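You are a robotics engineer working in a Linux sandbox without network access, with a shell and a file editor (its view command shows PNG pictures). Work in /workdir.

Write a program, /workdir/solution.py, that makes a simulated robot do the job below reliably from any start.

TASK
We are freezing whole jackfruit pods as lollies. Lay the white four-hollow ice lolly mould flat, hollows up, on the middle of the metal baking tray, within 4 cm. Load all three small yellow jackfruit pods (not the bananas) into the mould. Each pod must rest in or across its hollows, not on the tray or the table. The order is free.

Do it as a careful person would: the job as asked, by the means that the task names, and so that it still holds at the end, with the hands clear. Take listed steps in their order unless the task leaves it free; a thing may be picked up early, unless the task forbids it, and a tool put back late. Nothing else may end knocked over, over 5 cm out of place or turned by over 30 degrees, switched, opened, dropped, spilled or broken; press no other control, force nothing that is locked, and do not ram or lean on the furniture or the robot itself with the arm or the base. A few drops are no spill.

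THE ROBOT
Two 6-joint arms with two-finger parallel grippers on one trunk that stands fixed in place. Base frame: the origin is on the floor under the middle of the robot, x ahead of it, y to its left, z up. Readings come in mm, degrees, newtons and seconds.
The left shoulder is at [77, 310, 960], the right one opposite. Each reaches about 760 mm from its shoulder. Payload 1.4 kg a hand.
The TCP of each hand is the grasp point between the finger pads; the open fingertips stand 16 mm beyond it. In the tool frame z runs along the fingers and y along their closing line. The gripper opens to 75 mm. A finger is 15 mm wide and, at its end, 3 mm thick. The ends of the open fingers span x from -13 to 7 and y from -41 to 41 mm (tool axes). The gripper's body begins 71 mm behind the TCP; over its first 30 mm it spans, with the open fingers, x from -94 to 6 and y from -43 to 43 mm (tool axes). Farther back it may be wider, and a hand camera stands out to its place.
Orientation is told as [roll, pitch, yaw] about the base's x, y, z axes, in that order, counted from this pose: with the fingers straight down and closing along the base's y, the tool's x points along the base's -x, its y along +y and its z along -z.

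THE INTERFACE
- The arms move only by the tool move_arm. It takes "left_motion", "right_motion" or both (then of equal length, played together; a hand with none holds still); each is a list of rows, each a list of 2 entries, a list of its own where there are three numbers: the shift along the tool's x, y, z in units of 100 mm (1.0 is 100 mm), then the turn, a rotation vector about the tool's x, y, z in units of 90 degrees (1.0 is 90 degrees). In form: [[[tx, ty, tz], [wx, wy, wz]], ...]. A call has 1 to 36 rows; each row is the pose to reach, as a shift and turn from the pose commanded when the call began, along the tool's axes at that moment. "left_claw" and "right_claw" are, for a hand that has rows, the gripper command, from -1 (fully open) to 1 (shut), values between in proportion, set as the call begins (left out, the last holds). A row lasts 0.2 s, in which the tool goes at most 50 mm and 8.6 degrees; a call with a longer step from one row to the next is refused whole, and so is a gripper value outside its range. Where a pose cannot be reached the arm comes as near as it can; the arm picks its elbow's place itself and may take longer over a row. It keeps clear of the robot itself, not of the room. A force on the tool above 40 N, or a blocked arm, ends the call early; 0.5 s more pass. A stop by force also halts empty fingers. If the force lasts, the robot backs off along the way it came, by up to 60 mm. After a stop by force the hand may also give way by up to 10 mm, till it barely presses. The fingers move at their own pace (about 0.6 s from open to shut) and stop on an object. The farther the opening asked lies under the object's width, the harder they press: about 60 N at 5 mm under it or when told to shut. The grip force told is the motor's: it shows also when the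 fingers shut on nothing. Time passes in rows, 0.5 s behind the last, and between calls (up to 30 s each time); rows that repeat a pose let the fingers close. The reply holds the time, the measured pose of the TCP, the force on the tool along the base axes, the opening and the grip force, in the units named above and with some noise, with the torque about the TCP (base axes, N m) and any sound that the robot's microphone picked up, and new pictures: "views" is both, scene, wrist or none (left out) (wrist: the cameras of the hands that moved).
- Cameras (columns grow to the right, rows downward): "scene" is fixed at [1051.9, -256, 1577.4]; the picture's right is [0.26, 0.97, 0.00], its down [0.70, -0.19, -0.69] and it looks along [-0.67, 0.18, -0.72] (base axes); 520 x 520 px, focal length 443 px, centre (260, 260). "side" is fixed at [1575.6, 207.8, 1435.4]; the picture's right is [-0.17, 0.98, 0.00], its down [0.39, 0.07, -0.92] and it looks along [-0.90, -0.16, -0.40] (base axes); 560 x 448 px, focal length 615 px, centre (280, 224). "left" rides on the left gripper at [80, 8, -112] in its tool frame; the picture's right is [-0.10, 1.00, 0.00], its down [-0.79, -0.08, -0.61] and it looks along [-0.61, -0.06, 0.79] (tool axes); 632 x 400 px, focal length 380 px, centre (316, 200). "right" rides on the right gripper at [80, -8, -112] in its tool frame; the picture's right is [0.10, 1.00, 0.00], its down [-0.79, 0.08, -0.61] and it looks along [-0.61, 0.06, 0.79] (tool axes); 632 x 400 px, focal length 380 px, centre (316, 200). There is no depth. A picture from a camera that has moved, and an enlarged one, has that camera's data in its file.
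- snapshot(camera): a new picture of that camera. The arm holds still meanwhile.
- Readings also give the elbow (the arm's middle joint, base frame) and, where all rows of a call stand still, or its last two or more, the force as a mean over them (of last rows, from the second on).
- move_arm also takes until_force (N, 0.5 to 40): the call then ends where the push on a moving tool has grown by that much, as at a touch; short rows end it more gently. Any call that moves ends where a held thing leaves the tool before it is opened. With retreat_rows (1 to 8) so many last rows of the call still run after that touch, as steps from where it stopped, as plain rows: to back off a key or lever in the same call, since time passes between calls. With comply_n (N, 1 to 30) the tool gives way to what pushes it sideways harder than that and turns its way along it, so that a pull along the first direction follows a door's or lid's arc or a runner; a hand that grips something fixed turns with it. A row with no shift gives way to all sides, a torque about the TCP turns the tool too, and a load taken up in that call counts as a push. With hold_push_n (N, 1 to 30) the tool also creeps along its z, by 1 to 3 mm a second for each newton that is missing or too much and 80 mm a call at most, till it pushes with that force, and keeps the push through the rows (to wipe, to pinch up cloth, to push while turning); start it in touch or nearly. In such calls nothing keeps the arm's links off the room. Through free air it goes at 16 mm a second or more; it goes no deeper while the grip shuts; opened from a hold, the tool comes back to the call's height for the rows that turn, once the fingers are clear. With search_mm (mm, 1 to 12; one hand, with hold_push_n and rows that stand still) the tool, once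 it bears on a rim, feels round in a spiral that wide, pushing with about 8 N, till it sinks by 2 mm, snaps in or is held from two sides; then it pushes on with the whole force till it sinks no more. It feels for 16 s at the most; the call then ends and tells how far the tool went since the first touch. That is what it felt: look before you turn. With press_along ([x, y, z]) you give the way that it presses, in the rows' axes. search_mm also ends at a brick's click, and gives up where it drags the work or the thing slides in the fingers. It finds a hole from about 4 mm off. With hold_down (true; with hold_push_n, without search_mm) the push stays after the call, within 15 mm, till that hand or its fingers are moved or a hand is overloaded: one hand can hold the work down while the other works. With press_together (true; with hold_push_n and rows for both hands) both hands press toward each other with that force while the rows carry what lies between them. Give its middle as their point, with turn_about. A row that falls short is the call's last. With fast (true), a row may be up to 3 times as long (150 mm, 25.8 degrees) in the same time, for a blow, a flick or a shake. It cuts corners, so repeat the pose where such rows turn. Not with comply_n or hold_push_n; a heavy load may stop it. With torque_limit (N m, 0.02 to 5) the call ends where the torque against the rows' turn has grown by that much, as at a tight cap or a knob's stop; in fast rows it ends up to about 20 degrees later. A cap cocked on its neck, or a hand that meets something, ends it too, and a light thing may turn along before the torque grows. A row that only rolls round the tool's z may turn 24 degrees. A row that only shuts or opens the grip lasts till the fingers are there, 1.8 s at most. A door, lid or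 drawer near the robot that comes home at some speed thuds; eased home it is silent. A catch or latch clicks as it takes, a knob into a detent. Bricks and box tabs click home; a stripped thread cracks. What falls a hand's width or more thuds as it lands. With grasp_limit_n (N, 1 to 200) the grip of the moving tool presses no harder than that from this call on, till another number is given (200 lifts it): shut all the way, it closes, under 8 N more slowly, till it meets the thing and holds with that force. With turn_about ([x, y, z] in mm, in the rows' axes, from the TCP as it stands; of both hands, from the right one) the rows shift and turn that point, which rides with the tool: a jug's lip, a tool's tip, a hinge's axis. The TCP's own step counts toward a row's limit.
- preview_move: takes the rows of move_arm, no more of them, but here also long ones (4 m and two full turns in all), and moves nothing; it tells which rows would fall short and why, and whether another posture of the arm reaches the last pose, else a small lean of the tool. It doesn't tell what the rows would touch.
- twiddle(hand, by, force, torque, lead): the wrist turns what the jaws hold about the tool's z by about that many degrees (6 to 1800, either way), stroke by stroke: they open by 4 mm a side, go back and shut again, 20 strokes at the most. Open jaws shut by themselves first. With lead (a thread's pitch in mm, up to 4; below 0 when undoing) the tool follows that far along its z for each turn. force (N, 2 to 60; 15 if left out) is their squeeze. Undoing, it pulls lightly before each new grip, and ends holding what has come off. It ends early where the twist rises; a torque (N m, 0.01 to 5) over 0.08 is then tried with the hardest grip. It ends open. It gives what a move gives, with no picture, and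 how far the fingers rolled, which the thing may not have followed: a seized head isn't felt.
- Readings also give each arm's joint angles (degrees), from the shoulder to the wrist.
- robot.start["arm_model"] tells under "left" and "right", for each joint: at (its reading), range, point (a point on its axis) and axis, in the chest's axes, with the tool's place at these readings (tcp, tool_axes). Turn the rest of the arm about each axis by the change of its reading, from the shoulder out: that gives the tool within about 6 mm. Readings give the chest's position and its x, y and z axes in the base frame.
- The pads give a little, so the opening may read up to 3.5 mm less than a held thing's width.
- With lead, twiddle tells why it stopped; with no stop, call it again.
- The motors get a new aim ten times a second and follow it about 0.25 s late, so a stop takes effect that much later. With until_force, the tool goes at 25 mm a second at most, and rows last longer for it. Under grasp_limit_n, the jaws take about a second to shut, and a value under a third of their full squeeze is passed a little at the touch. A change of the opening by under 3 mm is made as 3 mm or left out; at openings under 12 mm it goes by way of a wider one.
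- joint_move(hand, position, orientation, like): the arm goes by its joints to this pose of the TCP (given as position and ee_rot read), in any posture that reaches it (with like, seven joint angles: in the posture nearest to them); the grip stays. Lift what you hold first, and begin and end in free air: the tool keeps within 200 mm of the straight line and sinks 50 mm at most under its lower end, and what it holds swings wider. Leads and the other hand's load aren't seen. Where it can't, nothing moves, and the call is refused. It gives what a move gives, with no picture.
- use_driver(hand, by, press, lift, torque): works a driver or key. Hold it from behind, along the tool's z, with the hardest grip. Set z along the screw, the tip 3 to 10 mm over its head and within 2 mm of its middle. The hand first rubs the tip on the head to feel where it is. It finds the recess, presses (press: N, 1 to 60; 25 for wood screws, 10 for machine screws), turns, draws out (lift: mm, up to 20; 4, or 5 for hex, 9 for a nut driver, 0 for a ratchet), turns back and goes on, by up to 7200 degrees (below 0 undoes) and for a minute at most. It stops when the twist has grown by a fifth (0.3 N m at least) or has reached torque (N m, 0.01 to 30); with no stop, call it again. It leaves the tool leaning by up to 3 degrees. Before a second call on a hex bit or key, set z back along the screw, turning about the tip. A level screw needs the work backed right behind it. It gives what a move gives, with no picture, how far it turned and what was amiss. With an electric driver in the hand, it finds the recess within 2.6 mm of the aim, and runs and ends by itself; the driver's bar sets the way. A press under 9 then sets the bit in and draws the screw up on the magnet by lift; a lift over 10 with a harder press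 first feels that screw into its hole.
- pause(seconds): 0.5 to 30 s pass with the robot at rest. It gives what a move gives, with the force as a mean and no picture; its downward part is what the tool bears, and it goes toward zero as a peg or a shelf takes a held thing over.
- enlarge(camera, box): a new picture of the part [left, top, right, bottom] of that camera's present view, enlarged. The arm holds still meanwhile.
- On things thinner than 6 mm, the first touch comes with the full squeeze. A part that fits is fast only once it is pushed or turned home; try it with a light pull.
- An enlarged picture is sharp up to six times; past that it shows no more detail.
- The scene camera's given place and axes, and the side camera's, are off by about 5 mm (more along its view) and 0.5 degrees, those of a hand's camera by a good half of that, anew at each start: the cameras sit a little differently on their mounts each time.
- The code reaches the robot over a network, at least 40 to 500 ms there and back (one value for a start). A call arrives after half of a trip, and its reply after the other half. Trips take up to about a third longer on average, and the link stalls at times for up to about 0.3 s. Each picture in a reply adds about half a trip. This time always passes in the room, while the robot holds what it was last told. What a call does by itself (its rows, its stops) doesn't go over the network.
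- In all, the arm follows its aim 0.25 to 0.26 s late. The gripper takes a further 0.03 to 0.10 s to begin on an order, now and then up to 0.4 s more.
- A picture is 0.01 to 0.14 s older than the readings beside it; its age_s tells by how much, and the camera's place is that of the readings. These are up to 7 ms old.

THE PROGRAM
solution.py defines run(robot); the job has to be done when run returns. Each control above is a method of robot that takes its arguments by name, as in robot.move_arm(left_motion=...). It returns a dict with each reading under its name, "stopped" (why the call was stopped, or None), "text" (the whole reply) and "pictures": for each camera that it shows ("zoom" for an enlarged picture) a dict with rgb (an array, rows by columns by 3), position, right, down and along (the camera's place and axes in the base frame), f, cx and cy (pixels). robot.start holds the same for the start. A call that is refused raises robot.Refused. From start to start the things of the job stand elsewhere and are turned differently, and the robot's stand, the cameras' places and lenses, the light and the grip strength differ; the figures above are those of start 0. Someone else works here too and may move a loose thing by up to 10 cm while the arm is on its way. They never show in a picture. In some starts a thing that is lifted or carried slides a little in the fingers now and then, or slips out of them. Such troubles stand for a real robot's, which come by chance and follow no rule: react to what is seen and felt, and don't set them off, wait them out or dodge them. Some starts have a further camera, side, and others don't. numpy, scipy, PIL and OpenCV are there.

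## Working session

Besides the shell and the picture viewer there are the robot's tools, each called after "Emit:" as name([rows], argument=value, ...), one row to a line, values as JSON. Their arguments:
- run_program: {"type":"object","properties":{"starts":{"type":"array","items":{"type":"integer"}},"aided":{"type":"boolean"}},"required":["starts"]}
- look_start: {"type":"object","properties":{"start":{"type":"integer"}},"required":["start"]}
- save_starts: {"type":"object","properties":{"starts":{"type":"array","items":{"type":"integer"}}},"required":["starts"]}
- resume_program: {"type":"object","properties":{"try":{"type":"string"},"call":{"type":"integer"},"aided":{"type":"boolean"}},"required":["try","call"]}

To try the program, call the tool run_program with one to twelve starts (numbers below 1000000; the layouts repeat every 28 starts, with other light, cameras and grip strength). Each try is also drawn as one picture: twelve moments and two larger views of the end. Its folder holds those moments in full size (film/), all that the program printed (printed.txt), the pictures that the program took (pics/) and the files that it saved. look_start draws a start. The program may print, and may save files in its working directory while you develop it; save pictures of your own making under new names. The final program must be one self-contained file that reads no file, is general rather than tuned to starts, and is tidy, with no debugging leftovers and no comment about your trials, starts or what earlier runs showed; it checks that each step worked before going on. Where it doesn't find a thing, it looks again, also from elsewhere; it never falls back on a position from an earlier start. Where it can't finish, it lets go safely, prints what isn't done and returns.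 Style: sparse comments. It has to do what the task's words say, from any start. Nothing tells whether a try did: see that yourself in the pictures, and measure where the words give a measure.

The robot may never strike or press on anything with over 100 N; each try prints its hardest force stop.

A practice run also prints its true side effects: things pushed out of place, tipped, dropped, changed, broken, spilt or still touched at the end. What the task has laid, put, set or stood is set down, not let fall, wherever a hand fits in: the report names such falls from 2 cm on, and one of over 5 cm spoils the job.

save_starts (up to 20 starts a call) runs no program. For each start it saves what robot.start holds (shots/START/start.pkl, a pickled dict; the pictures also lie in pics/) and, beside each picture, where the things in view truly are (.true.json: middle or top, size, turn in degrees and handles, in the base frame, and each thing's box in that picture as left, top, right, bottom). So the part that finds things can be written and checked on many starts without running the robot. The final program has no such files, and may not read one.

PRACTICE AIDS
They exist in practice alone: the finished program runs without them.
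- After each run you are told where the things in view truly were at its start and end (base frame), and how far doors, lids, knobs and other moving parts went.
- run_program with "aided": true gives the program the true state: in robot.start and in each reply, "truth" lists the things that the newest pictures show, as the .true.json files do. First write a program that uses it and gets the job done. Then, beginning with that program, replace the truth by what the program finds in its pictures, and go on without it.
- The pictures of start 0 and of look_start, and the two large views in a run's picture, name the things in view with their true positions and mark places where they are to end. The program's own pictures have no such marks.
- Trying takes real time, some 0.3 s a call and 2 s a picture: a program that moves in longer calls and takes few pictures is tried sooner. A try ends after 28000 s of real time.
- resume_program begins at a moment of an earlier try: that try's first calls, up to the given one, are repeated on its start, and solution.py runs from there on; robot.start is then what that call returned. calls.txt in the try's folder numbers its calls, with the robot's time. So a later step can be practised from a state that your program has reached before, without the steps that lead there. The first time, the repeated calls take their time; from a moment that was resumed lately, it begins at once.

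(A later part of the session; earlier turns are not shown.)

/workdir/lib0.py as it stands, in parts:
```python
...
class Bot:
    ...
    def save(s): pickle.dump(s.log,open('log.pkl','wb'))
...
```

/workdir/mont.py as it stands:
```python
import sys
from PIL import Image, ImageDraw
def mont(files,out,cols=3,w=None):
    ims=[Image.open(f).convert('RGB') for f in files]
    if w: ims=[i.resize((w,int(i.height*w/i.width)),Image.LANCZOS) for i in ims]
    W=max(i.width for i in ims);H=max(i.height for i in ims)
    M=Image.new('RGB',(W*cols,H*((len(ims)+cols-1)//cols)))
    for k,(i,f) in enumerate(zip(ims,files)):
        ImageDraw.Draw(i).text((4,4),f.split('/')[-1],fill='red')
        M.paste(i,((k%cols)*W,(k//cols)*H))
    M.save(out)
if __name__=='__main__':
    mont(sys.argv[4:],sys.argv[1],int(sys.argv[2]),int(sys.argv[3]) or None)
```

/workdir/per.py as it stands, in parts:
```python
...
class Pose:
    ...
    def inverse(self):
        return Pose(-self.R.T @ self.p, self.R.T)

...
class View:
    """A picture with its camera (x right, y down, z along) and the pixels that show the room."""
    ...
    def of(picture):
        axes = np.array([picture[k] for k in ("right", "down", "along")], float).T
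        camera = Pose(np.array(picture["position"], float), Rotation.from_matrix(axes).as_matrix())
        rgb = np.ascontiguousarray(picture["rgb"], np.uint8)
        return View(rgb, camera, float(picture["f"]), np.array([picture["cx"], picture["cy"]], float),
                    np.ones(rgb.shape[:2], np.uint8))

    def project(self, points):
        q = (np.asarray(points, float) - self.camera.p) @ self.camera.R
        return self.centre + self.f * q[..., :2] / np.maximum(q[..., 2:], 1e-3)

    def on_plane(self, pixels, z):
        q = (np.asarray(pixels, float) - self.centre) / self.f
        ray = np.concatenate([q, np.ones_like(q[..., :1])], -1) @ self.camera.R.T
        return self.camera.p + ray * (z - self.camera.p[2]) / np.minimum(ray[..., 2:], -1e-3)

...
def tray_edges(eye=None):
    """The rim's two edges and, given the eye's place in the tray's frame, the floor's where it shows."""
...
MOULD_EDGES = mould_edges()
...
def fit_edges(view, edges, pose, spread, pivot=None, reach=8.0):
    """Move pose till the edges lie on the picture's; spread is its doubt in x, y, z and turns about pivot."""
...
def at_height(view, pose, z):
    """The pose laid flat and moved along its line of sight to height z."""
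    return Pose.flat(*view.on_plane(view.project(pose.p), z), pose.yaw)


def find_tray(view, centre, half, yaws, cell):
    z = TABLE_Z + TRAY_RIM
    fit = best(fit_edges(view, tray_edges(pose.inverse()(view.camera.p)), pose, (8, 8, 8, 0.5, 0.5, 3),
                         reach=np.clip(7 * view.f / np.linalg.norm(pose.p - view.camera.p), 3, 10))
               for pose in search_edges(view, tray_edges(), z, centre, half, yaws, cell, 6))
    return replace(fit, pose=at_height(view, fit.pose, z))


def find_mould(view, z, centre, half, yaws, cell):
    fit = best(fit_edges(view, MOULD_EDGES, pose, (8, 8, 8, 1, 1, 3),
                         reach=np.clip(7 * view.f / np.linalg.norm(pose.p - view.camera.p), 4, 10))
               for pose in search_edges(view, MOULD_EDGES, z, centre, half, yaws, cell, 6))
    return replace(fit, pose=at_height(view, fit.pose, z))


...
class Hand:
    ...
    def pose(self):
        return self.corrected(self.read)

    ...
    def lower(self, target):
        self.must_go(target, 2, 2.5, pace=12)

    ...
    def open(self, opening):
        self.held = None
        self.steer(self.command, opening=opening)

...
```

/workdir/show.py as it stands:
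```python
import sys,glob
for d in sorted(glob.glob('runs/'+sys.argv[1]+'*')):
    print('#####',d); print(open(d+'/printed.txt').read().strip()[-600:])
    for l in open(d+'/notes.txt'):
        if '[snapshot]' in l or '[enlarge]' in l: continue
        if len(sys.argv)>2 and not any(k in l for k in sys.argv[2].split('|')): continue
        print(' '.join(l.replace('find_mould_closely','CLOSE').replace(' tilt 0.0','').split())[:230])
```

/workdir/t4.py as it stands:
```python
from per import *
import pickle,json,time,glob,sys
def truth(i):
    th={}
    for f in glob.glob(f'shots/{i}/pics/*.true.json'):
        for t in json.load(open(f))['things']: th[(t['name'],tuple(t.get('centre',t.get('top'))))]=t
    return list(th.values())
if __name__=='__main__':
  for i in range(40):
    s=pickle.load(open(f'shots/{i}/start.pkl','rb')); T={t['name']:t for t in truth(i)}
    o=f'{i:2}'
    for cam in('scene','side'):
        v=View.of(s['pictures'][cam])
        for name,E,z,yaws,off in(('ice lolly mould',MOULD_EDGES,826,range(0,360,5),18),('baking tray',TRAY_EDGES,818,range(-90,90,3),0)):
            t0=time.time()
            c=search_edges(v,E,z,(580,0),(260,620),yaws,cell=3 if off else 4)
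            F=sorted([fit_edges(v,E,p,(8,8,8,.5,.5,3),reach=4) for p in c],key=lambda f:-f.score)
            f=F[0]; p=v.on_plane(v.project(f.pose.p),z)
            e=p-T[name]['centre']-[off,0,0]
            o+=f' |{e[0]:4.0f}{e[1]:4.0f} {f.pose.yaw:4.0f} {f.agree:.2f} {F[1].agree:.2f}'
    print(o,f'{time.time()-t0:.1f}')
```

View /workdir/runs/008_start11/film.png

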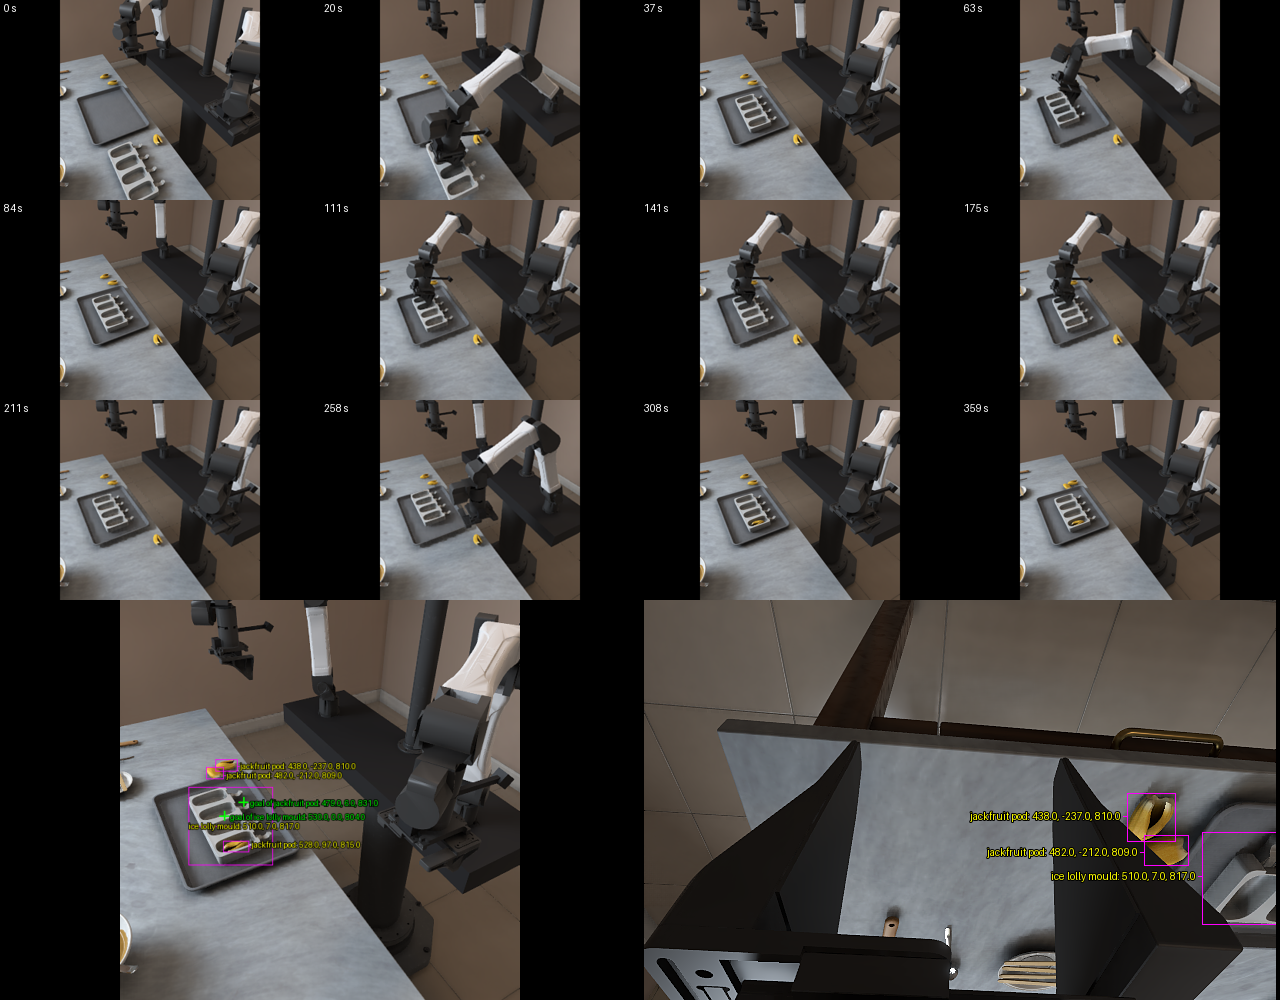

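```bash
cd /workdir; python3 show.py 008_start11 'find_tray|find_mould |survey' | cut -c1-200 | head -50; python3 show.py 008_start11 | cut -c1-200 | tail -130 | head -90
```

```text
##### runs/008_start11
Starting afresh: the left hand did not get to its place
Starting afresh: the right hand lost what it held
Not done: only 1 of 3 pods are in the mould
6 find_tray [548.1 36.4 818. ] yaw 0.3 agree 0.41 seen 0.87 1.1s
8 find_tray [534.2 36.6 818. ] yaw -0.0 agree 0.42 seen 1.00 0.2s
9 find_mould [585.2 366. 826. ] yaw -0.1 agree 0.70 seen 0.95 0.9s
11 find_mould [584.9 365.9 826. ] yaw -0.4 agree 0.65 seen 0.95 0.2s
14 survey ===== off 331.6 loose 3 loaded []
51 find_tray [534.2 35.9 818. ] yaw 0.2 agree 0.39 seen 1.00 0.4s
52 find_mould [551.2 62. 870.3] yaw -0.2 agree 0.45 seen 1.00 0.1s
69 find_tray [548. 36. 818.] yaw 0.3 agree 0.41 seen 0.87 1.0s
71 find_tray [541.7 36.6 818. ] yaw 0.0 agree 0.39 seen 1.00 0.2s
72 find_mould [543.5 34.9 826. ] yaw -0.8 agree 0.65 seen 1.00 1.0s
74 find_mould [543.2 34.9 826. ] yaw -0.8 agree 0.60 seen 1.00 0.2s
76 find_tray [523.4 -9.2 818. ] yaw 0.4 agree 0.60 seen 0.89 1.2s
78 find_tray [522.9 -8.7 818. ] yaw 0.3 agree 0.61 seen 1.00 0.2s
79 find_mould [510.7 2. 826. ] yaw 0.3 agree 0.72 seen 1.00 1.1s
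81 find_mould [518. 3.6 830. ] yaw 0.3 agree 0.78 seen 1.00 0.2s
85 survey ===== off 44.6 loose 3 loaded []
107 find_tray [548.3 38.4 818. ] yaw 0.4 agree 0.37 seen 0.86 0.9s
109 find_tray [545.7 37.7 818. ] yaw 0.3 agree 0.48 seen 1.00 0.2s
110 find_mould [581.2 -15.2 826. ] yaw 1.4 agree 0.68 seen 1.00 1.0s
112 find_mould [581.7 -10.5 830. ] yaw 1.7 agree 0.68 seen 1.00 0.2s
115 survey ===== off 54.1 loose 3 loaded []
146 find_tray [534.5 35.1 818. ] yaw 0.3 agree 0.38 seen 1.00 0.3s
147 find_mould [556.9 28.5 856.4] yaw 0.9 agree 0.35 seen 1.00 0.1s
149 find_tray [523.4 -8.8 818. ] yaw 0.2 agree 0.61 seen 1.00 0.3s
150 find_mould [535.9 -2.2 856.4] yaw 1.4 agree 0.63 seen 1.00 0.1s
165 find_tray [548.6 37.3 818. ] yaw 0.3 agree 0.36 seen 0.87 1.0s
167 find_tray [543.7 35.8 818. ] yaw 0.0 agree 0.38 seen 1.00 0.2s
168 find_mould [556.3 25.6 826. ] yaw 0.4 agree 0.68 seen 1.00 0.9s
170 find_mould [556. 25.6 826. ] yaw 0.1 agree 0.60 seen 1.00 0.1s
172 find_tray [523.6 -9.2 818. ] yaw 0.4 agree 0.67 seen 0.91 0.9s
174 find_tray [523.2 -8.9 818. ] yaw 0.3 agree 0.62 seen 1.00 0.2s
175 find_mould [523.5 -7.5 826. ] yaw 0.9 agree 0.70 seen 1.00 0.9s
177 find_mould [530.9 -5.9 830. ] yaw 0.9 agree 0.76 seen 1.00 0.1s
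181 survey ===== off 40.3 loose 3 loaded []
213 find_tray [543.6 36.2 818. ] yaw 0.1 agree 0.40 seen 1.00 0.3s
214 find_mould [531.4 -4.3 859. ] yaw -0.2 agree 0.57 seen 1.00 0.1s
230 find_tray [548.3 37. 818. ] yaw 0.3 agree 0.37 seen 0.87 0.9s
232 find_tray [534.3 55.3 818. ] yaw 0.0 agree 0.33 seen 1.00 0.2s
233 find_mould [556. 24.6 826. ] yaw -0.0 agree 0.68 seen 1.00 0.9s
235 find_mould [555.5 24.6 826. ] yaw -0.2 agree 0.62 seen 1.00 0.1s
237 find_tray [523.6 -9.3 818. ] yaw 0.4 agree 0.64 seen 0.91 0.9s
239 find_tray [523.3 -9. 818. ] yaw 0.3 agree 0.65 seen 1.00 0.2s
240 find_mould [523.4 -8.6 826. ] yaw 0.7 agree 0.70 seen 1.00 1.0s
242 find_mould [531.1 -7. 830. ] yaw 0.5 agree 0.76 seen 1.00 0.1s
246 survey ===== off 39.2 loose 3 loaded []
278 find_tray [543.5 36.5 818. ] yaw 0.1 agree 0.41 seen 1.00 0.3s
492 find_tray [548.3 38.4 818. ] yaw 0.3 agree 0.34 seen 0.87 0.9s
494 find_tray [543.2 38.3 818. ] yaw 0.1 agree 0.34 seen 1.00 0.2s
495 find_mould [552.7 -13.4 826. ] yaw -0.1 agree 0.67 seen 1.00 0.8s
497 find_mould [552.3 -13.5 826. ] yaw -0.1 agree 0.62 seen 1.00 0.1s
499 find_tray [523.7 -5.3 818. ] yaw 0.1 agree 0.58 seen 0.91 0.9s
501 find_tray [523.7 -6.2 818. ] yaw -0.0 agree 0.51 seen 1.00 0.2s
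502 find_mould [520.3 -49. 826. ] yaw 1.1 agree 0.66 seen 1.00 0.8s
504 find_mould [527.8 -47. 830. ] yaw 1.0 agree 0.77 seen 1.00 0.1s
505 find_pods [433.9 284. 810.5] yaw 82.7; [ 459.5 -194.3 810.5] yaw 161.2; [ 479. -280.1 810.5] yaw 178.8 0.1s
506 find_pods 0.0s
507 find_pods 0.0s
508 survey ===== off 18.1 loose 3 loaded []
509 next_step g left cost 29 grasp [433.9 284. 822. ] yaw 82.7 release [544.4 77.7 841.2] yaw -0.1 tilt 18.0 True
511 go left [495.1 -13.4 888.7] yaw -0.1 tilt 24.0 miss [ 1.2 1.1 11.2] open 75.0 lag -5.4
513 CLOSE [531.5 -53.2 832.6] yaw 0.4 tilt 1.1 agree 0.86 seen 0.91 0.6s
514 learn left [ 4.2 -0.2 0.3 0.5]
515 find_pods 0.0s
517 go left [409.4 218.6 891. ] yaw 82.7 miss [ 2. -0.3 4. ] open 75.0 lag 2.1
519 find_pods [416.2 257. 810.5] yaw 79.6 0.0s
521 go left [416.2 257. 856. ] yaw 79.6 miss [ 1.7 -0.4 9.1] open 62.3 lag -3.3
523 find_pods [415.9 259.3 810.5] yaw 79.4 0.0s
524 go left [415.9 259.3 856. ] yaw 79.6 miss [ 1.9 -2.7 9.1] open 62.3 lag -3.3
527 go left [415.9 259.3 822. ] yaw 79.6 miss [-0.7 -0.2 0.3] open 62.3 lag -4.3
529 find_pods [415.8 259.2 810.5] yaw 80.6 0.0s
531 grip left 31.5
533 go left [414.9 259. 866.5] yaw 79.6 tilt 0.1 miss [-3.2 -0.3 0.3] open 31.5 lag 6.0
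535 go left [467.5 148.7 866.5] yaw 39.8 tilt 9.1 miss [-1. 0.4 8.2] open 31.3 lag -2.2
537 go left [523.3 38.8 866.5] yaw -0.1 tilt 18.0 miss [0.5 1.7 9. ] open 31.3 lag -3.1
538 go left [523.3 38.8 869.3] yaw -0.1 tilt 18.0 miss [0.5 1.7 6.1] open 31.3 lag -3.1
540 CLOSE [531.9 -50.4 829.6] yaw -0.3 tilt 0.4 agree 0.82 seen 0.60 0.0s
541 learn left [ 4.1 -0.4 0.3 0.8]
542 go left [524.5 40.9 868.8] yaw -0.2 tilt 18.2 miss [-0.7 -0.3 7.1] open 31.3 lag -3.1
545 go left [524.5 40.9 844.8] yaw -0.2 tilt 18.2 miss [-0.8 0.5 0.1] open 31.3 lag -4.6
547 open left 40.5 38.2
549 open left 23.5 23.0
551 go left [524.8 40.7 885. ] yaw -0.6 tilt 18.0 miss [ 1.8 -0.4 13.2] open 23.0 lag -7.4
552 move_pod ok
554 go left [270. 450. 980.] yaw -0.0 miss [-1.4 -0. 2.9] open 75.0 lag 3.3
556 find_tray [549.6 48.5 818. ] yaw 0.5 agree 0.35 seen 0.99 0.9s
558 find_tray [545.6 37.6 818. ] yaw 0.2 agree 0.48 seen 1.00 0.2s
559 find_mould [553.5 -13.6 826. ] yaw 0.2 agree 0.66 seen 1.00 0.9s
561 find_mould [553.6 -9. 830. ] yaw 0.1 agree 0.62 seen 1.00 0.2s
562 find_pods [ 459.5 -194.3 810.5] yaw 161.7; [ 479. -280.1 810.5] yaw 178.2; [550.1 62.9 810.5] yaw 167.1 0.1s
563 find_pods [555.2 78.9 824. ] yaw 164.7 0.0s
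564 survey ===== off 46.8 loose 2 loaded [[2.0, 88.0]]
565 next_step g left cost 28 grasp [531.4 -9. 831.2] yaw 0.1 tilt 27.0 release [535.3 37.5 831.2] yaw 0.2 tilt 27.0 False
567 go left [496.5 -9.1 892.7] yaw 0.1 tilt 24.0 miss [-0.5 -0.2 11.2] open 75.0 lag -5.3
569 CLOSE [532.2 -51.8 830.6] yaw 0.1 tilt 0.1 agree 0.88 seen 0.92 0.5s
570 find_pods [528.4 39. 824.6] yaw 178.5 0.0s
572 go left [509.2 -51.8 863.8] yaw 0.1 tilt 29.9 miss [-1.3 0.7 11.7] open 60.0 lag -5.8
574 CLOSE [531.4 -53.8 831.3] yaw 0.1 tilt 0.2 agree 0.83 seen 0.90 0.0s
575 go left [508.4 -53.8 864.4] yaw 0.1 tilt 30.0 miss [-0.4 2.7 11. ] open 60.0 lag -5.8
578 go left [508.4 -53.8 832.4] yaw 0.1 tilt 30.0 miss [-0.3 0.3 -0.4] open 48.1 lag -8.1
580 CLOSE [531.1 -54.3 831.5] yaw 0.2 tilt 0.2 agree 0.82 seen 0.69 0.0s
582 grip left 18.2
585 go left [508.5 -54.4 860.2] yaw 0.2 tilt 30.2 miss [ 0.1 -0.6 -0.3] open 18.2 lag 14.0
587 CLOSE [531.9 -55.3 858.4] yaw 0.1 tilt 0.2 agree 0.84 seen 0.70 0.0s
588 go left [508.5 -55. 860.5] yaw 0.0 tilt 30.1 miss [ 0. 0. -0.6] open 18.2 lag 14.0
590 go left [512.8 -4.9 860.5] yaw 0.2 tilt 30.1 miss [-5.1 2.2 1. ] open 18.2 lag 13.6
592 CLOSE [531. -2.1 859. ] yaw 0.1 tilt 2.3 agree 0.85 seen 0.69 0.0s
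594 find_tray [534.4 34.7 818. ] yaw 0.2 agree 0.38 seen 1.00 0.3s
595 find_mould [551.5 40.5 859. ] yaw 0.2 agree 0.52 seen 1.00 0.1s
596 go left [502.5 -8.6 860.7] yaw 0.1 tilt 30.1 miss [5.2 5.8 0.8] open 18.2 lag 13.6
598 CLOSE [530.9 -2.1 859. ] yaw 0.0 tilt 2.3 agree 0.85 seen 0.68 0.0s
603 go left [502.5 -8.6 830.2] yaw 0.1 tilt 30.1 miss [-1.1 0.3 2.2] open 18.2 lag -8.1
605 open left 32.2 32.2
607 go left [501.6 -12.3 885. ] yaw 0.1 tilt 30.4 miss [-1.1 2. 5.3] open 32.2 lag 8.9
608 lay_mould ok
610 go left [270. 450. 980.] yaw -0.0 miss [-1.5 -1.8 8.8] open 74.5 lag -0.0
612 find_tray [550.2 10. 818. ] yaw 0.7 agree 0.37 seen 0.96 0.9s
614 find_tray [545.7 33.7 818. ] yaw 0.2 agree 0.57 seen 1.00 0.2s
615 find_mould [546.3 30.6 826. ] yaw -0.0 agree 0.66 seen 1.00 0.8s
617 find_mould [547. 35.1 830. ] yaw -0.0 agree 0.58 seen 1.00 0.1s
618 find_pods [ 459.4 -194.3 810.5] yaw 161.3; [ 479.1 -280.1 810.5] yaw 179.0; [543.9 108. 810.5] yaw 164.2 0.1s
619 find_pods [548.1 123.3 824. ] yaw 164.1 0.0s
620 survey ===== off 10.8 loose 2 loaded [[1.0, 88.0]]
621 next_step g right cost 39 grasp [ 476.6 -280.1 822.8] yaw -1.0 tilt 9.0 release [536.7 -56.1 845.2] yaw -0.0 tilt 27.0 True
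623 go right [478.1 35.1 885. ] yaw -0.0 tilt 36.0 miss [ 0.9 -0.8 9.6] open 75.0 lag -3.5
625 CLOSE [530.4 4.1 831.5] yaw 0.1 tilt 0.5 agree 0.86 seen 0.92 0.5s
626 learn right [-2.4 -1.7 0.9 -1.2]
627 find_pods [526.8 92.8 824.3] yaw 172.6 0.0s
629 go right [ 435.8 -310.9 891. ] yaw -1.0 miss [ 0.2 -0.5 7.4] open 75.0 lag -1.4
631 find_pods [ 433.4 -241.9 810.5] yaw 170.6; [ 452.1 -330.4 810.5] yaw -172.3 0.0s
633 go right [ 451.3 -330.6 856.3] yaw 7.7 tilt 3.0 miss [ 2.5 0.4 11.7] open 61.6 lag -5.6
635 find_pods [ 434.5 -243.2 810.5] yaw 171.2; [ 452.6 -331.1 810.5] yaw -172.4 0.0s
636 go right [ 451.7 -331.2 856.3] yaw 7.7 tilt 3.0 miss [ 2. 1.1 11.7] open 61.6 lag -5.6
639 go right [ 451.7 -331.2 822.3] yaw 7.7 tilt 3.0 miss [0.8 0.7 1.1] open 61.6 lag -5.8
641 find_pods [ 434.9 -243.4 810.5] yaw 172.9; [ 452.6 -330.3 810.5] yaw -171.9 0.0s
643 grip right 34.5
645 go right [ 451.2 -331. 866.3] yaw 7.9 tilt 3.1 miss [-2.3 1.3 -1.4] open 34.5 lag 7.2
```

```bash
cd /workdir; cat > t16.py <<'E'
import pickle,sys,numpy as np,cv2
from per import *
from PIL import Image
log=pickle.load(open(sys.argv[1]+'/log.pkl','rb'))
tiles=[]
for i in map(int,sys.argv[2:]):
    n,k,o=log[i]; v=View.of(o['pictures']['zoom'])
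    c=v.on_plane(np.array(v.rgb.shape[1::-1])/2,818)
    fit=find_tray(v,c,120,np.arange(-8,9,2),2.0)
    print(i,k,v.rgb.shape,v.f,fit.pose.p,fit.agree)
    im=v.rgb.copy()
    e=tray_edges(fit.pose.inverse()(v.camera.p))
    for u in v.project(fit.pose(e.points)): cv2.circle(im,tuple(np.rint(u).astype(int)),1,(255,0,0),-1)
    tiles.append(np.hstack([v.rgb,im]))
w=max(t.shape[1] for t in tiles)
Image.fromarray(np.vstack([np.pad(t,((0,0),(0,w-t.shape[1]),(0,0))) for t in tiles])).save('m.png')
E
python3 t16.py runs/008_start11 7 70
```

```text
7 {'camera': 'scene', 'box': [0, 191, 310, 458]} (520, 520, 3) 911.2 [534.18288549  67.57162371 818.        ] 0.3716963889836886
70 {'camera': 'scene', 'box': [0, 191, 309, 458]} (520, 520, 3) 914.2 [543.72944373  35.70333534 818.        ] 0.4146339062521274
```

View /workdir/m.png

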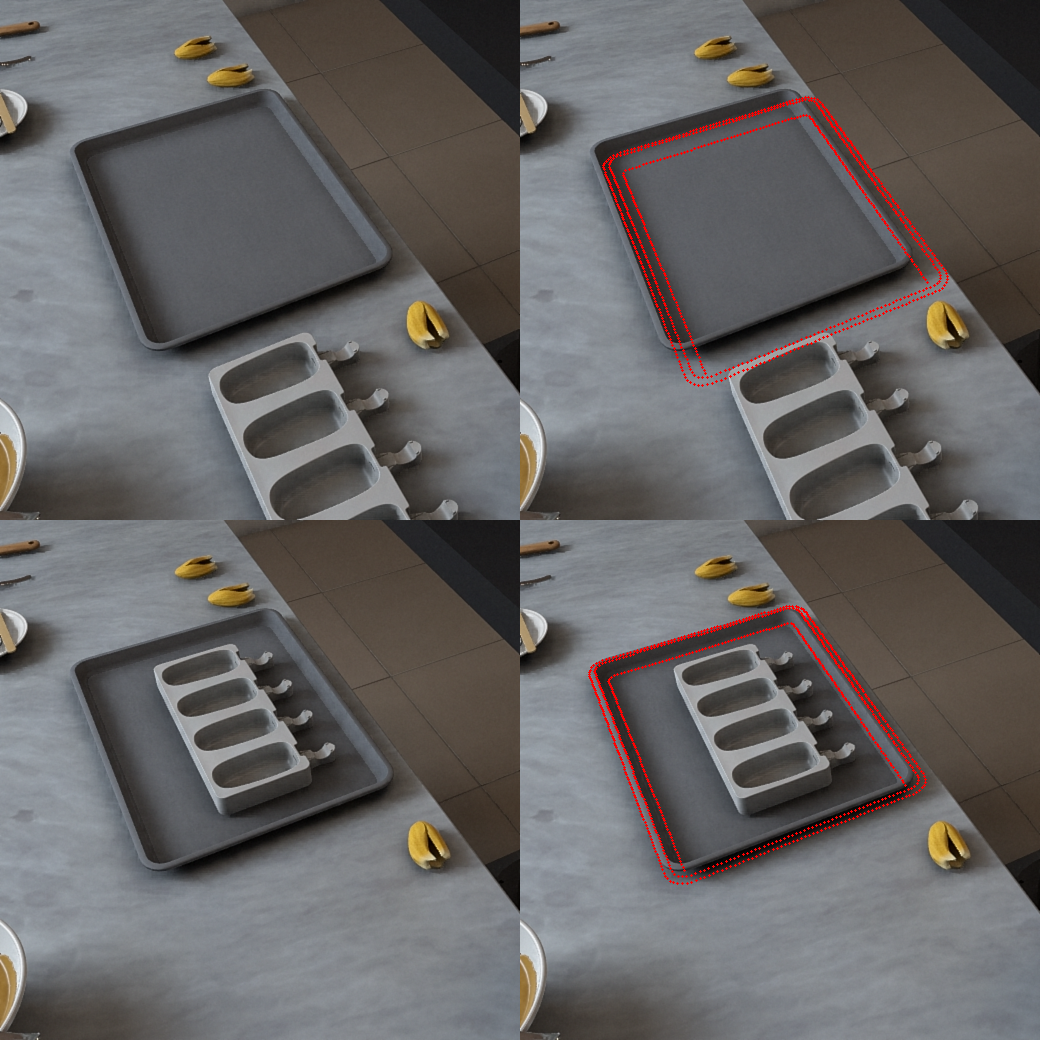

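```bash
cd /workdir; ls shots/11 shots/11/pics; cat shots/11/pics/*scene.true.json | head -c 1500; echo; cat shots/11/pics/*scene.json | head -c 800; cat t12.py
```

```text
shots/11:
pics
start.pkl

shots/11/pics:
000_left.json
000_left.png
000_left.true.json
000_right.json
000_right.png
000_right.true.json
000_scene.json
000_scene.png
000_scene.true.json
000_side.json
000_side.png
000_side.true.json
{"time_s": 0.0, "things": [{"name": "ice lolly mould", "centre": [551.0, 350.0, 813.0], "size": [241.0, 134.0, 26.0], "yaw": -90.0, "tilt": 0, "foot_top_z": [800.0, 826.0], "box": [124, 368, 273, 520]}, {"name": "tray", "top": [530.0, 0.0, 804.0], "size": [325.0, 225.0], "yaw": -90.0}, {"name": "jackfruit pod", "centre": [439.0, -237.0, 810.0], "size": [59.0, 39.0, 21.0], "yaw": 0.0, "tilt": 0, "foot_top_z": [800.0, 821.0], "box": [124, 207, 152, 222]}, {"name": "jackfruit pod", "centre": [418.0, 261.0, 810.0], "size": [54.0, 36.0, 20.0], "yaw": -90.0, "tilt": 0, "foot_top_z": [800.0, 820.0], "box": [243, 349, 268, 378]}, {"name": "jackfruit pod", "centre": [459.0, -330.0, 811.0], "size": [57.0, 38.0, 21.0], "yaw": 0.0, "tilt": 0, "foot_top_z": [800.0, 821.0], "box": [104, 191, 129, 205]}, {"name": "baking tray", "centre": [530.0, 0.0, 809.0], "size": [360.0, 260.0, 18.0], "yaw": -90.0, "tilt": 0, "foot_top_z": [800.0, 818.0], "box": [41, 222, 234, 379]}, {"name": "linen drawer", "centre": [607.0, -195.0, 698.0], "handles": [[387.0, -195.0, 718.0]], "moves": "slides", "axis": [-1.0, 0.0, 0.0], "now": 0.0, "shut_open": [0.0, 340.0]}]}
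{"position": [694.4, 776.6, 1474.8], "right": [-0.8755, 0.4832, 0.0], "down": [0.3058, 0.5542, -0.7742], "along": [-0.374, -0.6778, -0.633], "f": 543.2, "cx": 260.0, "cy": 260.0, "age_s": 0.042}from t4 import *
for i in range(40):
    s=pickle.load(open(f'shots/{i}/start.pkl','rb')); P=[t for t in truth(i) if t['name']=='jackfruit pod']
    o=f'{i:2}'
    for cam in('scene','side'):
        o+=' |'
        for p in find_pods(View.of(s['pictures'][cam]),810.5):
            t=min(P,key=lambda t:np.linalg.norm(p.pose.p-t['centre'])); e=(p.pose.p-t['centre'])[:2]
            o+=(f' [{e[0]:3.0f}{e[1]:4.0f}{wrap(p.pose.yaw-t["yaw"],180):4.0f} {2*p.half[0]:.0f}x{2*p.half[1]:.0f}]' if abs(e).max()<50 else f' FALSE{p.pose.p[:2].round()}{2*p.half[0]:.0f}x{2*p.half[1]:.0f}')+('' if p.whole else '*')
    print(o)
```

```bash
cd /workdir; cat > t17.py <<'E'
import pickle,json,numpy as np
from per import *
for i in range(40):
    s=pickle.load(open(f'shots/{i}/start.pkl','rb'))
    T={t['name']:t for t in json.load(open(f'shots/{i}/pics/000_scene.true.json'))['things']}
    o=f'{i:2}'
    for cam in('scene','side'):
        if cam not in s['pictures']: continue
        v=View.of(s['pictures'][cam]); tr=np.array(T['baking tray']['centre'])+[0,0,9]; m=tr+[39,350,8]
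        f=find_mould(v,826,m,70,range(-6,7,3),2.0)
        for _ in range(2): f=fit_edges(v,MOULD_EDGES,f.pose,(60,60,60,.5,.5,3),reach=4)
        d=np.linalg.norm(f.pose.p-v.camera.p); h=at_height(v,f.pose,826)
        o+=f' | {cam} d {d:4.0f} ag {f.agree:.2f} free {np.round(f.pose.p-m).astype(int)} plane {np.round(h.p-m)[:2].astype(int)}'
    print(o)
E
python3 t17.py
```

```text
 0 | scene d 1031 ag 0.80 free [-8  0 -1] plane [-7 -1] | side d 1178 ag 0.73 free [ 2 -3 -4] plane [10 -4]
 1 | scene d  959 ag 0.74 free [ 2 -8 -5] plane [  6 -10] | side d 1054 ag 0.62 free [ 5 -1  2] plane [1 5]
 2 | scene d 1137 ag 0.74 free [ 4  0 -6] plane [ 6 -6] | side d  884 ag 0.75 free [-3 -2  6] plane [-12   2]
 3 | scene d  923 ag 0.74 free [  0  -5 -11] plane [ 8 -7] | side d  987 ag 0.65 free [6 0 2] plane [1 4]
 4 | scene d 1282 ag 0.78 free [ -1 -14   4] plane [ -5 -13] | side d 1067 ag 0.62 free [-1  3 -3] plane [ 2 -3]
 5 | scene d  985 ag 0.71 free [-3 -1  7] plane [-9  5] | side d 1079 ag 0.60 free [3 0 5] plane [-5 16]
 6 | scene d 1021 ag 0.76 free [ 1 -8 -4] plane [  5 -10] | side d 1149 ag 0.62 free [0 1 2] plane [-1  5]
 7 | scene d  890 ag 0.74 free [15  1  0] plane [15  1] | side d 1438 ag 0.67 free [-10   7  -9] plane [  2 -14]
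 8 | scene d  930 ag 0.81 free [-11  -3   3] plane [-13  -3] | side d  748 ag 0.82 free [ 0 -3  2] plane [-1 -5]
 9 | scene d  982 ag 0.79 free [ 6  2 -2] plane [8 0] | side d 1129 ag 0.69 free [3 1 4] plane [-7  1]
10 | scene d 1016 ag 0.78 free [ -2 -11   0] plane [ -2 -10] | side d  825 ag 0.71 free [1 6 1] plane [-2  7]
11 | scene d  794 ag 0.71 free [ 11   7 -15] plane [14 16] | side d  842 ag 0.74 free [ 0 -6  5] plane [-8 -5]
12 | scene d  841 ag 0.82 free [-2 15 -6] plane [ 1 17] | side d  830 ag 0.71 free [-4  2  1] plane [-6  3]
13 | scene d  891 ag 0.76 free [1 0 5] plane [-4  1] | side d 1105 ag 0.71 free [-4  5  5] plane [-10  16]
14 | scene d  871 ag 0.74 free [8 5 2] plane [6 5] | side d  693 ag 0.73 free [ 2 -2 -7] plane [6 6]
15 | scene d  994 ag 0.82 free [ -3 -10  -6] plane [  3 -14] | side d 1175 ag 0.65 free [ -9   8 -13] plane [ -1 -20]
16 | scene d 1137 ag 0.68 free [13 -6  4] plane [11 -1] | side d  681 ag 0.76 free [ 0 12  3] plane [-1  6]
17 | scene d  928 ag 0.72 free [-7  9 -1] plane [-7  9] | side d  809 ag 0.76 free [4 1 4] plane [-3  1]
18 | scene d  933 ag 0.74 free [6 2 4] plane [1 4] | side d 1427 ag 0.68 free [-3 -4  6] plane [-10   7]
19 | scene d 1025 ag 0.80 free [6 0 1] plane [5 0] | side d  786 ag 0.77 free [0 0 2] plane [-3  0]
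20 | scene d 1292 ag 0.77 free [ 1 -6 13] plane [-15   3] | side d 1142 ag 0.73 free [ 2 -5  6] plane [-7 -5]
21 | scene d 1015 ag 0.70 free [-9 -2 -1] plane [-8 -3] | side d 1178 ag 0.72 free [ 2 -4 -3] plane [ 8 -4]
22 | scene d 1067 ag 0.77 free [-5  4  1] plane [-5  5] | side d  819 ag 0.74 free [3 4 1] plane [2 4]
23 | scene d  863 ag 0.85 free [5 0 6] plane [ 2 -2] | side d 1079 ag 0.62 free [-2  3 -6] plane [ 5 -9]
24 | scene d 1213 ag 0.76 free [-4  3  9] plane [-14   3] | side d  949 ag 0.69 free [2 1 1] plane [1 2]
25 | scene d 1115 ag 0.71 free [-3 -2  0] plane [-3 -3] | side d  801 ag 0.70 free [ 4  2 -3] plane [10  2]
26 | scene d  944 ag 0.82 free [11  2  4] plane [8 3] | side d 1097 ag 0.77 free [ 3 -5  0] plane [ 3 -5]
27 | scene d 1039 ag 0.78 free [13 -1 -2] plane [14 -2] | side d  762 ag 0.79 free [2 3 2] plane [-1  2]
28 | scene d 1019 ag 0.79 free [-1  8  5] plane [-4 12] | side d  688 ag 0.72 free [ 3 13  9] plane [ 0 -2]
29 | scene d  975 ag 0.79 free [3 3 8] plane [-2  6] | side d  746 ag 0.77 free [ 0  0 -3] plane [3 1]
30 | scene d 1375 ag 0.78 free [ -3 -10  -9] plane [  5 -17] | side d 1136 ag 0.67 free [-2  2  0] plane [-2  2]
31 | scene d 1103 ag 0.80 free [ 0 -1  4] plane [-3  4] | side d  766 ag 0.74 free [ 7  5 -2] plane [10  5]
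32 | scene d 1437 ag 0.73 free [8 6 0] plane [8 6] | side d  875 ag 0.71 free [ 1 -5  3] plane [-7 -1]
33 | scene d  946 ag 0.87 free [ 5 -3 11] plane [ 0 -1] | side d 1241 ag 0.78 free [ 3 -2  2] plane [0 0]
34 | scene d 1064 ag 0.81 free [-7 -6 -4] plane [-5 -8] | side d  874 ag 0.74 free [ 3 -3  5] plane [-7 -1]
35 | scene d  890 ag 0.75 free [ 8  0 -2] plane [11 -1] | side d 1158 ag 0.68 free [ 3 -4  4] plane [2 9]
36 | scene d  882 ag 0.74 free [-2  7 -2] plane [-1  8] | side d 1115 ag 0.62 free [-3  1 -3] plane [-1 -6]
37 | scene d  987 ag 0.74 free [ 7 -4  5] plane [1 1] | side d  726 ag 0.71 free [3 0 3] plane [ 1 -1]
38 | scene d  970 ag 0.73 free [-1  3  5] plane [-4  6] | side d  755 ag 0.72 free [ 2 -1  3] plane [ 2 -5]
39 | scene d 1049 ag 0.79 free [ 0 -3  2] plane [-2 -1] | side d  796 ag 0.78 free [ 8 -3 -3] plane [11 -3]
```

```bash
cd /workdir; python3 show.py 008_start11 | cut -c1-200 | tail -42; cat > t18.py <<'E'
import pickle,sys,numpy as np
log=pickle.load(open(sys.argv[1]+'/log.pkl','rb'))
h=sys.argv[2]
for i in range(int(sys.argv[3]),int(sys.argv[4])):
    n,k,o=log[i]
    if n=='note': print(i,'   ',' '.join(o.split())[:150]); continue
    rows=k.get(h+'_motion')
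    print(i,n,rows and len(rows),k.get(h+'_claw',''),'t',o['time'],o[h+'_position'],o[h+'_ee_rot'],'F',o[h+'_force'],'op',o[h+'_opening'],o[h+'_finger_force'],o['stopped'], [l for l in o['text'].split('\n') if 'sound' in l.lower() or 'heard' in l.lower()])
E
python3 t18.py runs/008_start11 right 640 660
```

```text
643 grip right 34.5
645 go right [ 451.2 -331. 866.3] yaw 7.9 tilt 3.1 miss [-2.3 1.3 -1.4] open 34.5 lag 7.2
646 [move_arm] stopped in row 5 (right hand): the held thing left the tool; the commanded pose is now the measured one
647 go RAISED Setback('the right hand lost what it held')
648 move_pod RAISED Setback('the right hand lost what it held')
651 go right [ 484.7 -208.8 885. ] yaw 4.2 tilt 11.5 miss [-0.6 -0.3 -0.9] open 0.0 lag 5.7
653 go right [ 270. -450. 980.] yaw -0.0 miss [0. 2.1 3.5] open 75.0 lag 3.6
655 find_tray [548.3 37. 818. ] yaw 0.4 agree 0.36 seen 0.84 1.0s
657 find_tray [545.9 35. 818. ] yaw 0.4 agree 0.49 seen 1.00 0.2s
658 find_mould [546.1 30.5 826. ] yaw -0.2 agree 0.66 seen 1.00 0.9s
660 find_mould [546.9 35.1 830. ] yaw 0.2 agree 0.66 seen 1.00 0.1s
661 find_pods [544. 107.9 810.5] yaw 164.2 0.1s
662 find_pods [548.2 123. 824. ] yaw 163.8 0.0s
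664 find_mould [513.4 -2.6 826. ] yaw 1.0 agree 0.70 seen 1.00 0.8s
666 find_mould [520.8 -1. 830. ] yaw 0.9 agree 0.76 seen 1.00 0.1s
667 find_pods [504.6 89. 810.5] yaw 130.9 0.1s
668 find_pods [529.3 93. 824. ] yaw 140.3 0.0s
670 go left [ 400. 100. 1040.] yaw -0.0 tilt 24.0 miss [-0.8 -0.4 9.3] open 74.5 lag -3.5
673 go left [270. 450. 980.] yaw -0.0 miss [-1.2 -2. 5.2] open 74.5 lag 0.6
674 find_mould [529.1 -4.2 826. ] yaw 0.1 agree 0.93 seen 1.00 0.8s
675 CLOSE [526.4 -2.9 829.1] yaw 0.1 tilt 0.1 agree 0.93 seen 0.98 0.0s
676 find_pods [534.1 87.6 810.5] yaw 174.1 0.1s
677 find_pods [522.9 88.5 824. ] yaw 174.2 0.0s
679 go left [ 400. 400. 1040.] yaw -0.0 tilt 24.0 miss [-2.9 1.7 7.5] open 74.5 lag -1.5
682 go left [270. 450. 980.] yaw -0.0 miss [ 2.1 -1.5 5.5] open 74.5 lag 0.4
683 find_mould [521. 75.6 826. ] yaw -0.2 agree 0.58 seen 0.41 0.8s
684 CLOSE [518.3 77.9 826.1] yaw 1.4 tilt 3.4 agree 0.58 seen 0.38 0.5s
685 find_pods 0.1s
686 find_pods 0.0s
688 go right [ 400. -100. 1040.] yaw -0.0 tilt 24.0 miss [-0.4 0.4 8.2] open 75.0 lag -2.1
691 go right [ 270. -450. 980.] yaw -0.0 miss [-0.7 2.4 6.1] open 75.0 lag -0.1
692 find_mould [532.2 -1.6 826. ] yaw 0.4 agree 0.89 seen 1.00 0.8s
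693 CLOSE [531.4 -2. 826.9] yaw 0.4 tilt 0.3 agree 0.91 seen 0.95 0.0s
694 find_pods [536.3 93.7 810.5] yaw -177.8 0.1s
695 find_pods [525.2 84.6 824. ] yaw -178.1 0.0s
697 go right [ 400. -400. 1040.] yaw -0.0 tilt 24.0 miss [-2.8 -1.7 5.5] open 75.0 lag 0.4
700 go right [ 270. -450. 980.] yaw -0.0 miss [4. 1.1 5.6] open 75.0 lag 0.4
701 find_mould [ 758.1 -676.5 826. ] yaw 0.2 agree 0.35 seen 0.82 0.7s
702 CLOSE [ 757.7 -676.1 826.3] yaw 0.3 tilt 0.2 agree 0.34 seen 0.82 0.4s
703 find_pods 0.1s
704 survey ===== off 11.0 loose 0 loaded [[2.0, 88.0]]
705 next_step NoneTraceback (most recent call last):
  File "/workdir/t18.py", line 8, in <module>
    print(i,n,rows and len(rows),k.get(h+'_claw',''),'t',o['time'],o[h+'_position'],o[h+'_ee_rot'],'F',o[h+'_force'],'op',o[h+'_opening'],o[h+'_finger_force'],o['stopped'], [l for l in o['text'].split('\n') if 'sound' in l.lower() or 'heard' in l.lower()])
                                                         ~^^^^^^^^
KeyError: 'time'
```

```bash
cd /workdir; sed -i "s/    rows=k.get/    if n in('snapshot','enlarge'): print(i,n); continue\n    rows=k.get/" t18.py; python3 t18.py runs/008_start11 right 642 652; python3 - <<'E'
import pickle
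log=pickle.load(open('/workdir/runs/008_start11/log.pkl','rb'))
print(log[646][2]['text'])
E
ls runs/008_start11/pics | grep png | tail -14
```

```text
642 move_arm 2 1.0 t 325.5 [451.4, -331.2, 822.4] [-0.7, -0.3, 8.8] F [-0.7, 0.3, -0.1] op 34.5 4.2 None []
643     grip right 34.5
644 move_arm 4  t 326.9 [449.2, -329.9, 866.4] [-0.6, 0.9, 9.0] F [-2.6, 0.4, -2.5] op 34.5 4.2 None []
645     go right [ 451.2 -331. 866.3] yaw 7.9 tilt 3.1 miss [-2.3 1.3 -1.4] open 34.5 lag 7.2
646 move_arm 5  t 329.8 [484.8, -209.1, 876.9] [-2.0, -9.3, 5.2] F [0.0, -0.4, 0.3] op 9.2 0.1 stopped in row 5 (right hand): the held thing left the tool; the commanded pose is now the measured one []
647     go RAISED Setback('the right hand lost what it held')
648     move_pod RAISED Setback('the right hand lost what it held')
649 move_arm 1  t 330.6 [482.3, -209.9, 880.1] [-2.1, -8.6, 5.2] F [3.2, 0.7, -0.8] op 0.0 0.1 None []
650 move_arm 1  t 331.5 [484.2, -209.4, 884.1] [-2.0, -9.0, 5.1] F [-4.6, -1.9, -1.7] op 0.0 0.0 None []
651     go right [ 484.7 -208.8 885. ] yaw 4.2 tilt 11.5 miss [-0.6 -0.3 -0.9] open 0.0 lag 5.7
time: 329.8
left_position: [269.5, 449.0, 990.1]
left_ee_rot: [1.8, -4.2, 0.3]
left_force: [1.7, 0.4, 1.1]
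left_wrist_torque: [0.01, -0.02, 0.01]
left_opening: 74.5
left_finger_force: 0.0
left_joint angles: [-30.8, 0.6, 0.0, 101.1, 73.7, 89.4, -30.4]
left_elbow: [79.9, 312.2, 1224.1]
right_position: [484.8, -209.1, 876.9]
right_ee_rot: [-2.0, -9.3, 5.2]
right_force: [0.0, -0.4, 0.3]
right_wrist_torque: [-0.01, -0.03, 0.06]
right_opening: 9.2
right_finger_force: 0.1
right_joint angles: [12.6, 40.4, 0.0, 72.5, 58.2, 93.2, 7.3]
right_elbow: [246.9, -258.1, 1161.1]
right joints allow a turn about the tool's z of: [110.0, -130.0]
chest position: [-0.1, -0.1, 960.1]
chest axes: [[1.0, 0.0, 0.0], [0.0, 1.0, 0.0], [0.0, 0.0, 1.0]]
stopped in row 5 (right hand): the held thing left the tool; the commanded pose is now the measured one
292_zoom.png
294_right.png
296_right.png
298_right.png
301_right.png
309_scene.png
310_zoom.png
311_zoom.png
312_side.png
313_zoom.png
315_left.png
318_left.png
322_right.png
325_right.png
```

```bash
cd /workdir; python3 - <<'E'
import pickle,numpy as np,cv2
from PIL import Image
log=pickle.load(open('/workdir/runs/008_start11/log.pkl','rb'))
ims=[]
for i in (634,640,654,663,687,696):
    p=list(log[i][2]['pictures'].values())[0]['rgb']; ims.append(cv2.copyMakeBorder(p,0,520-p.shape[0],0,632-p.shape[1],0))
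Image.fromarray(np.vstack([np.hstack(ims[:3]),np.hstack(ims[3:])])).save('m.png')
E
```

```text
Traceback (most recent call last):
  File "<stdin>", line 6, in <module>
IndexError: list index out of range
```

View /workdir/m.png

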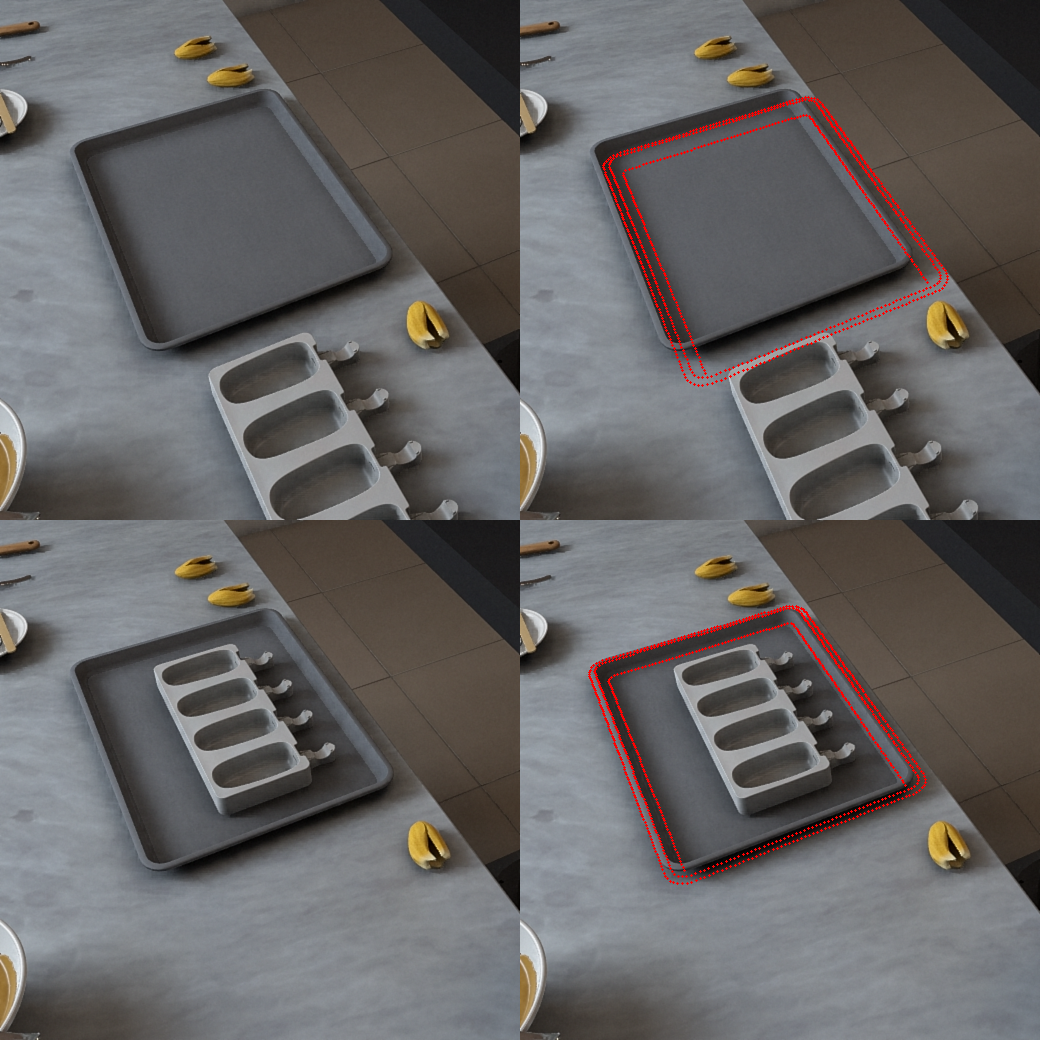

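```bash
cd /workdir; P=runs/008_start11/pics; python3 mont.py m.png 3 632 $P/{298_right,301_right,309_scene,312_side,322_right,325_right}.png
```

```text
(no output)
```

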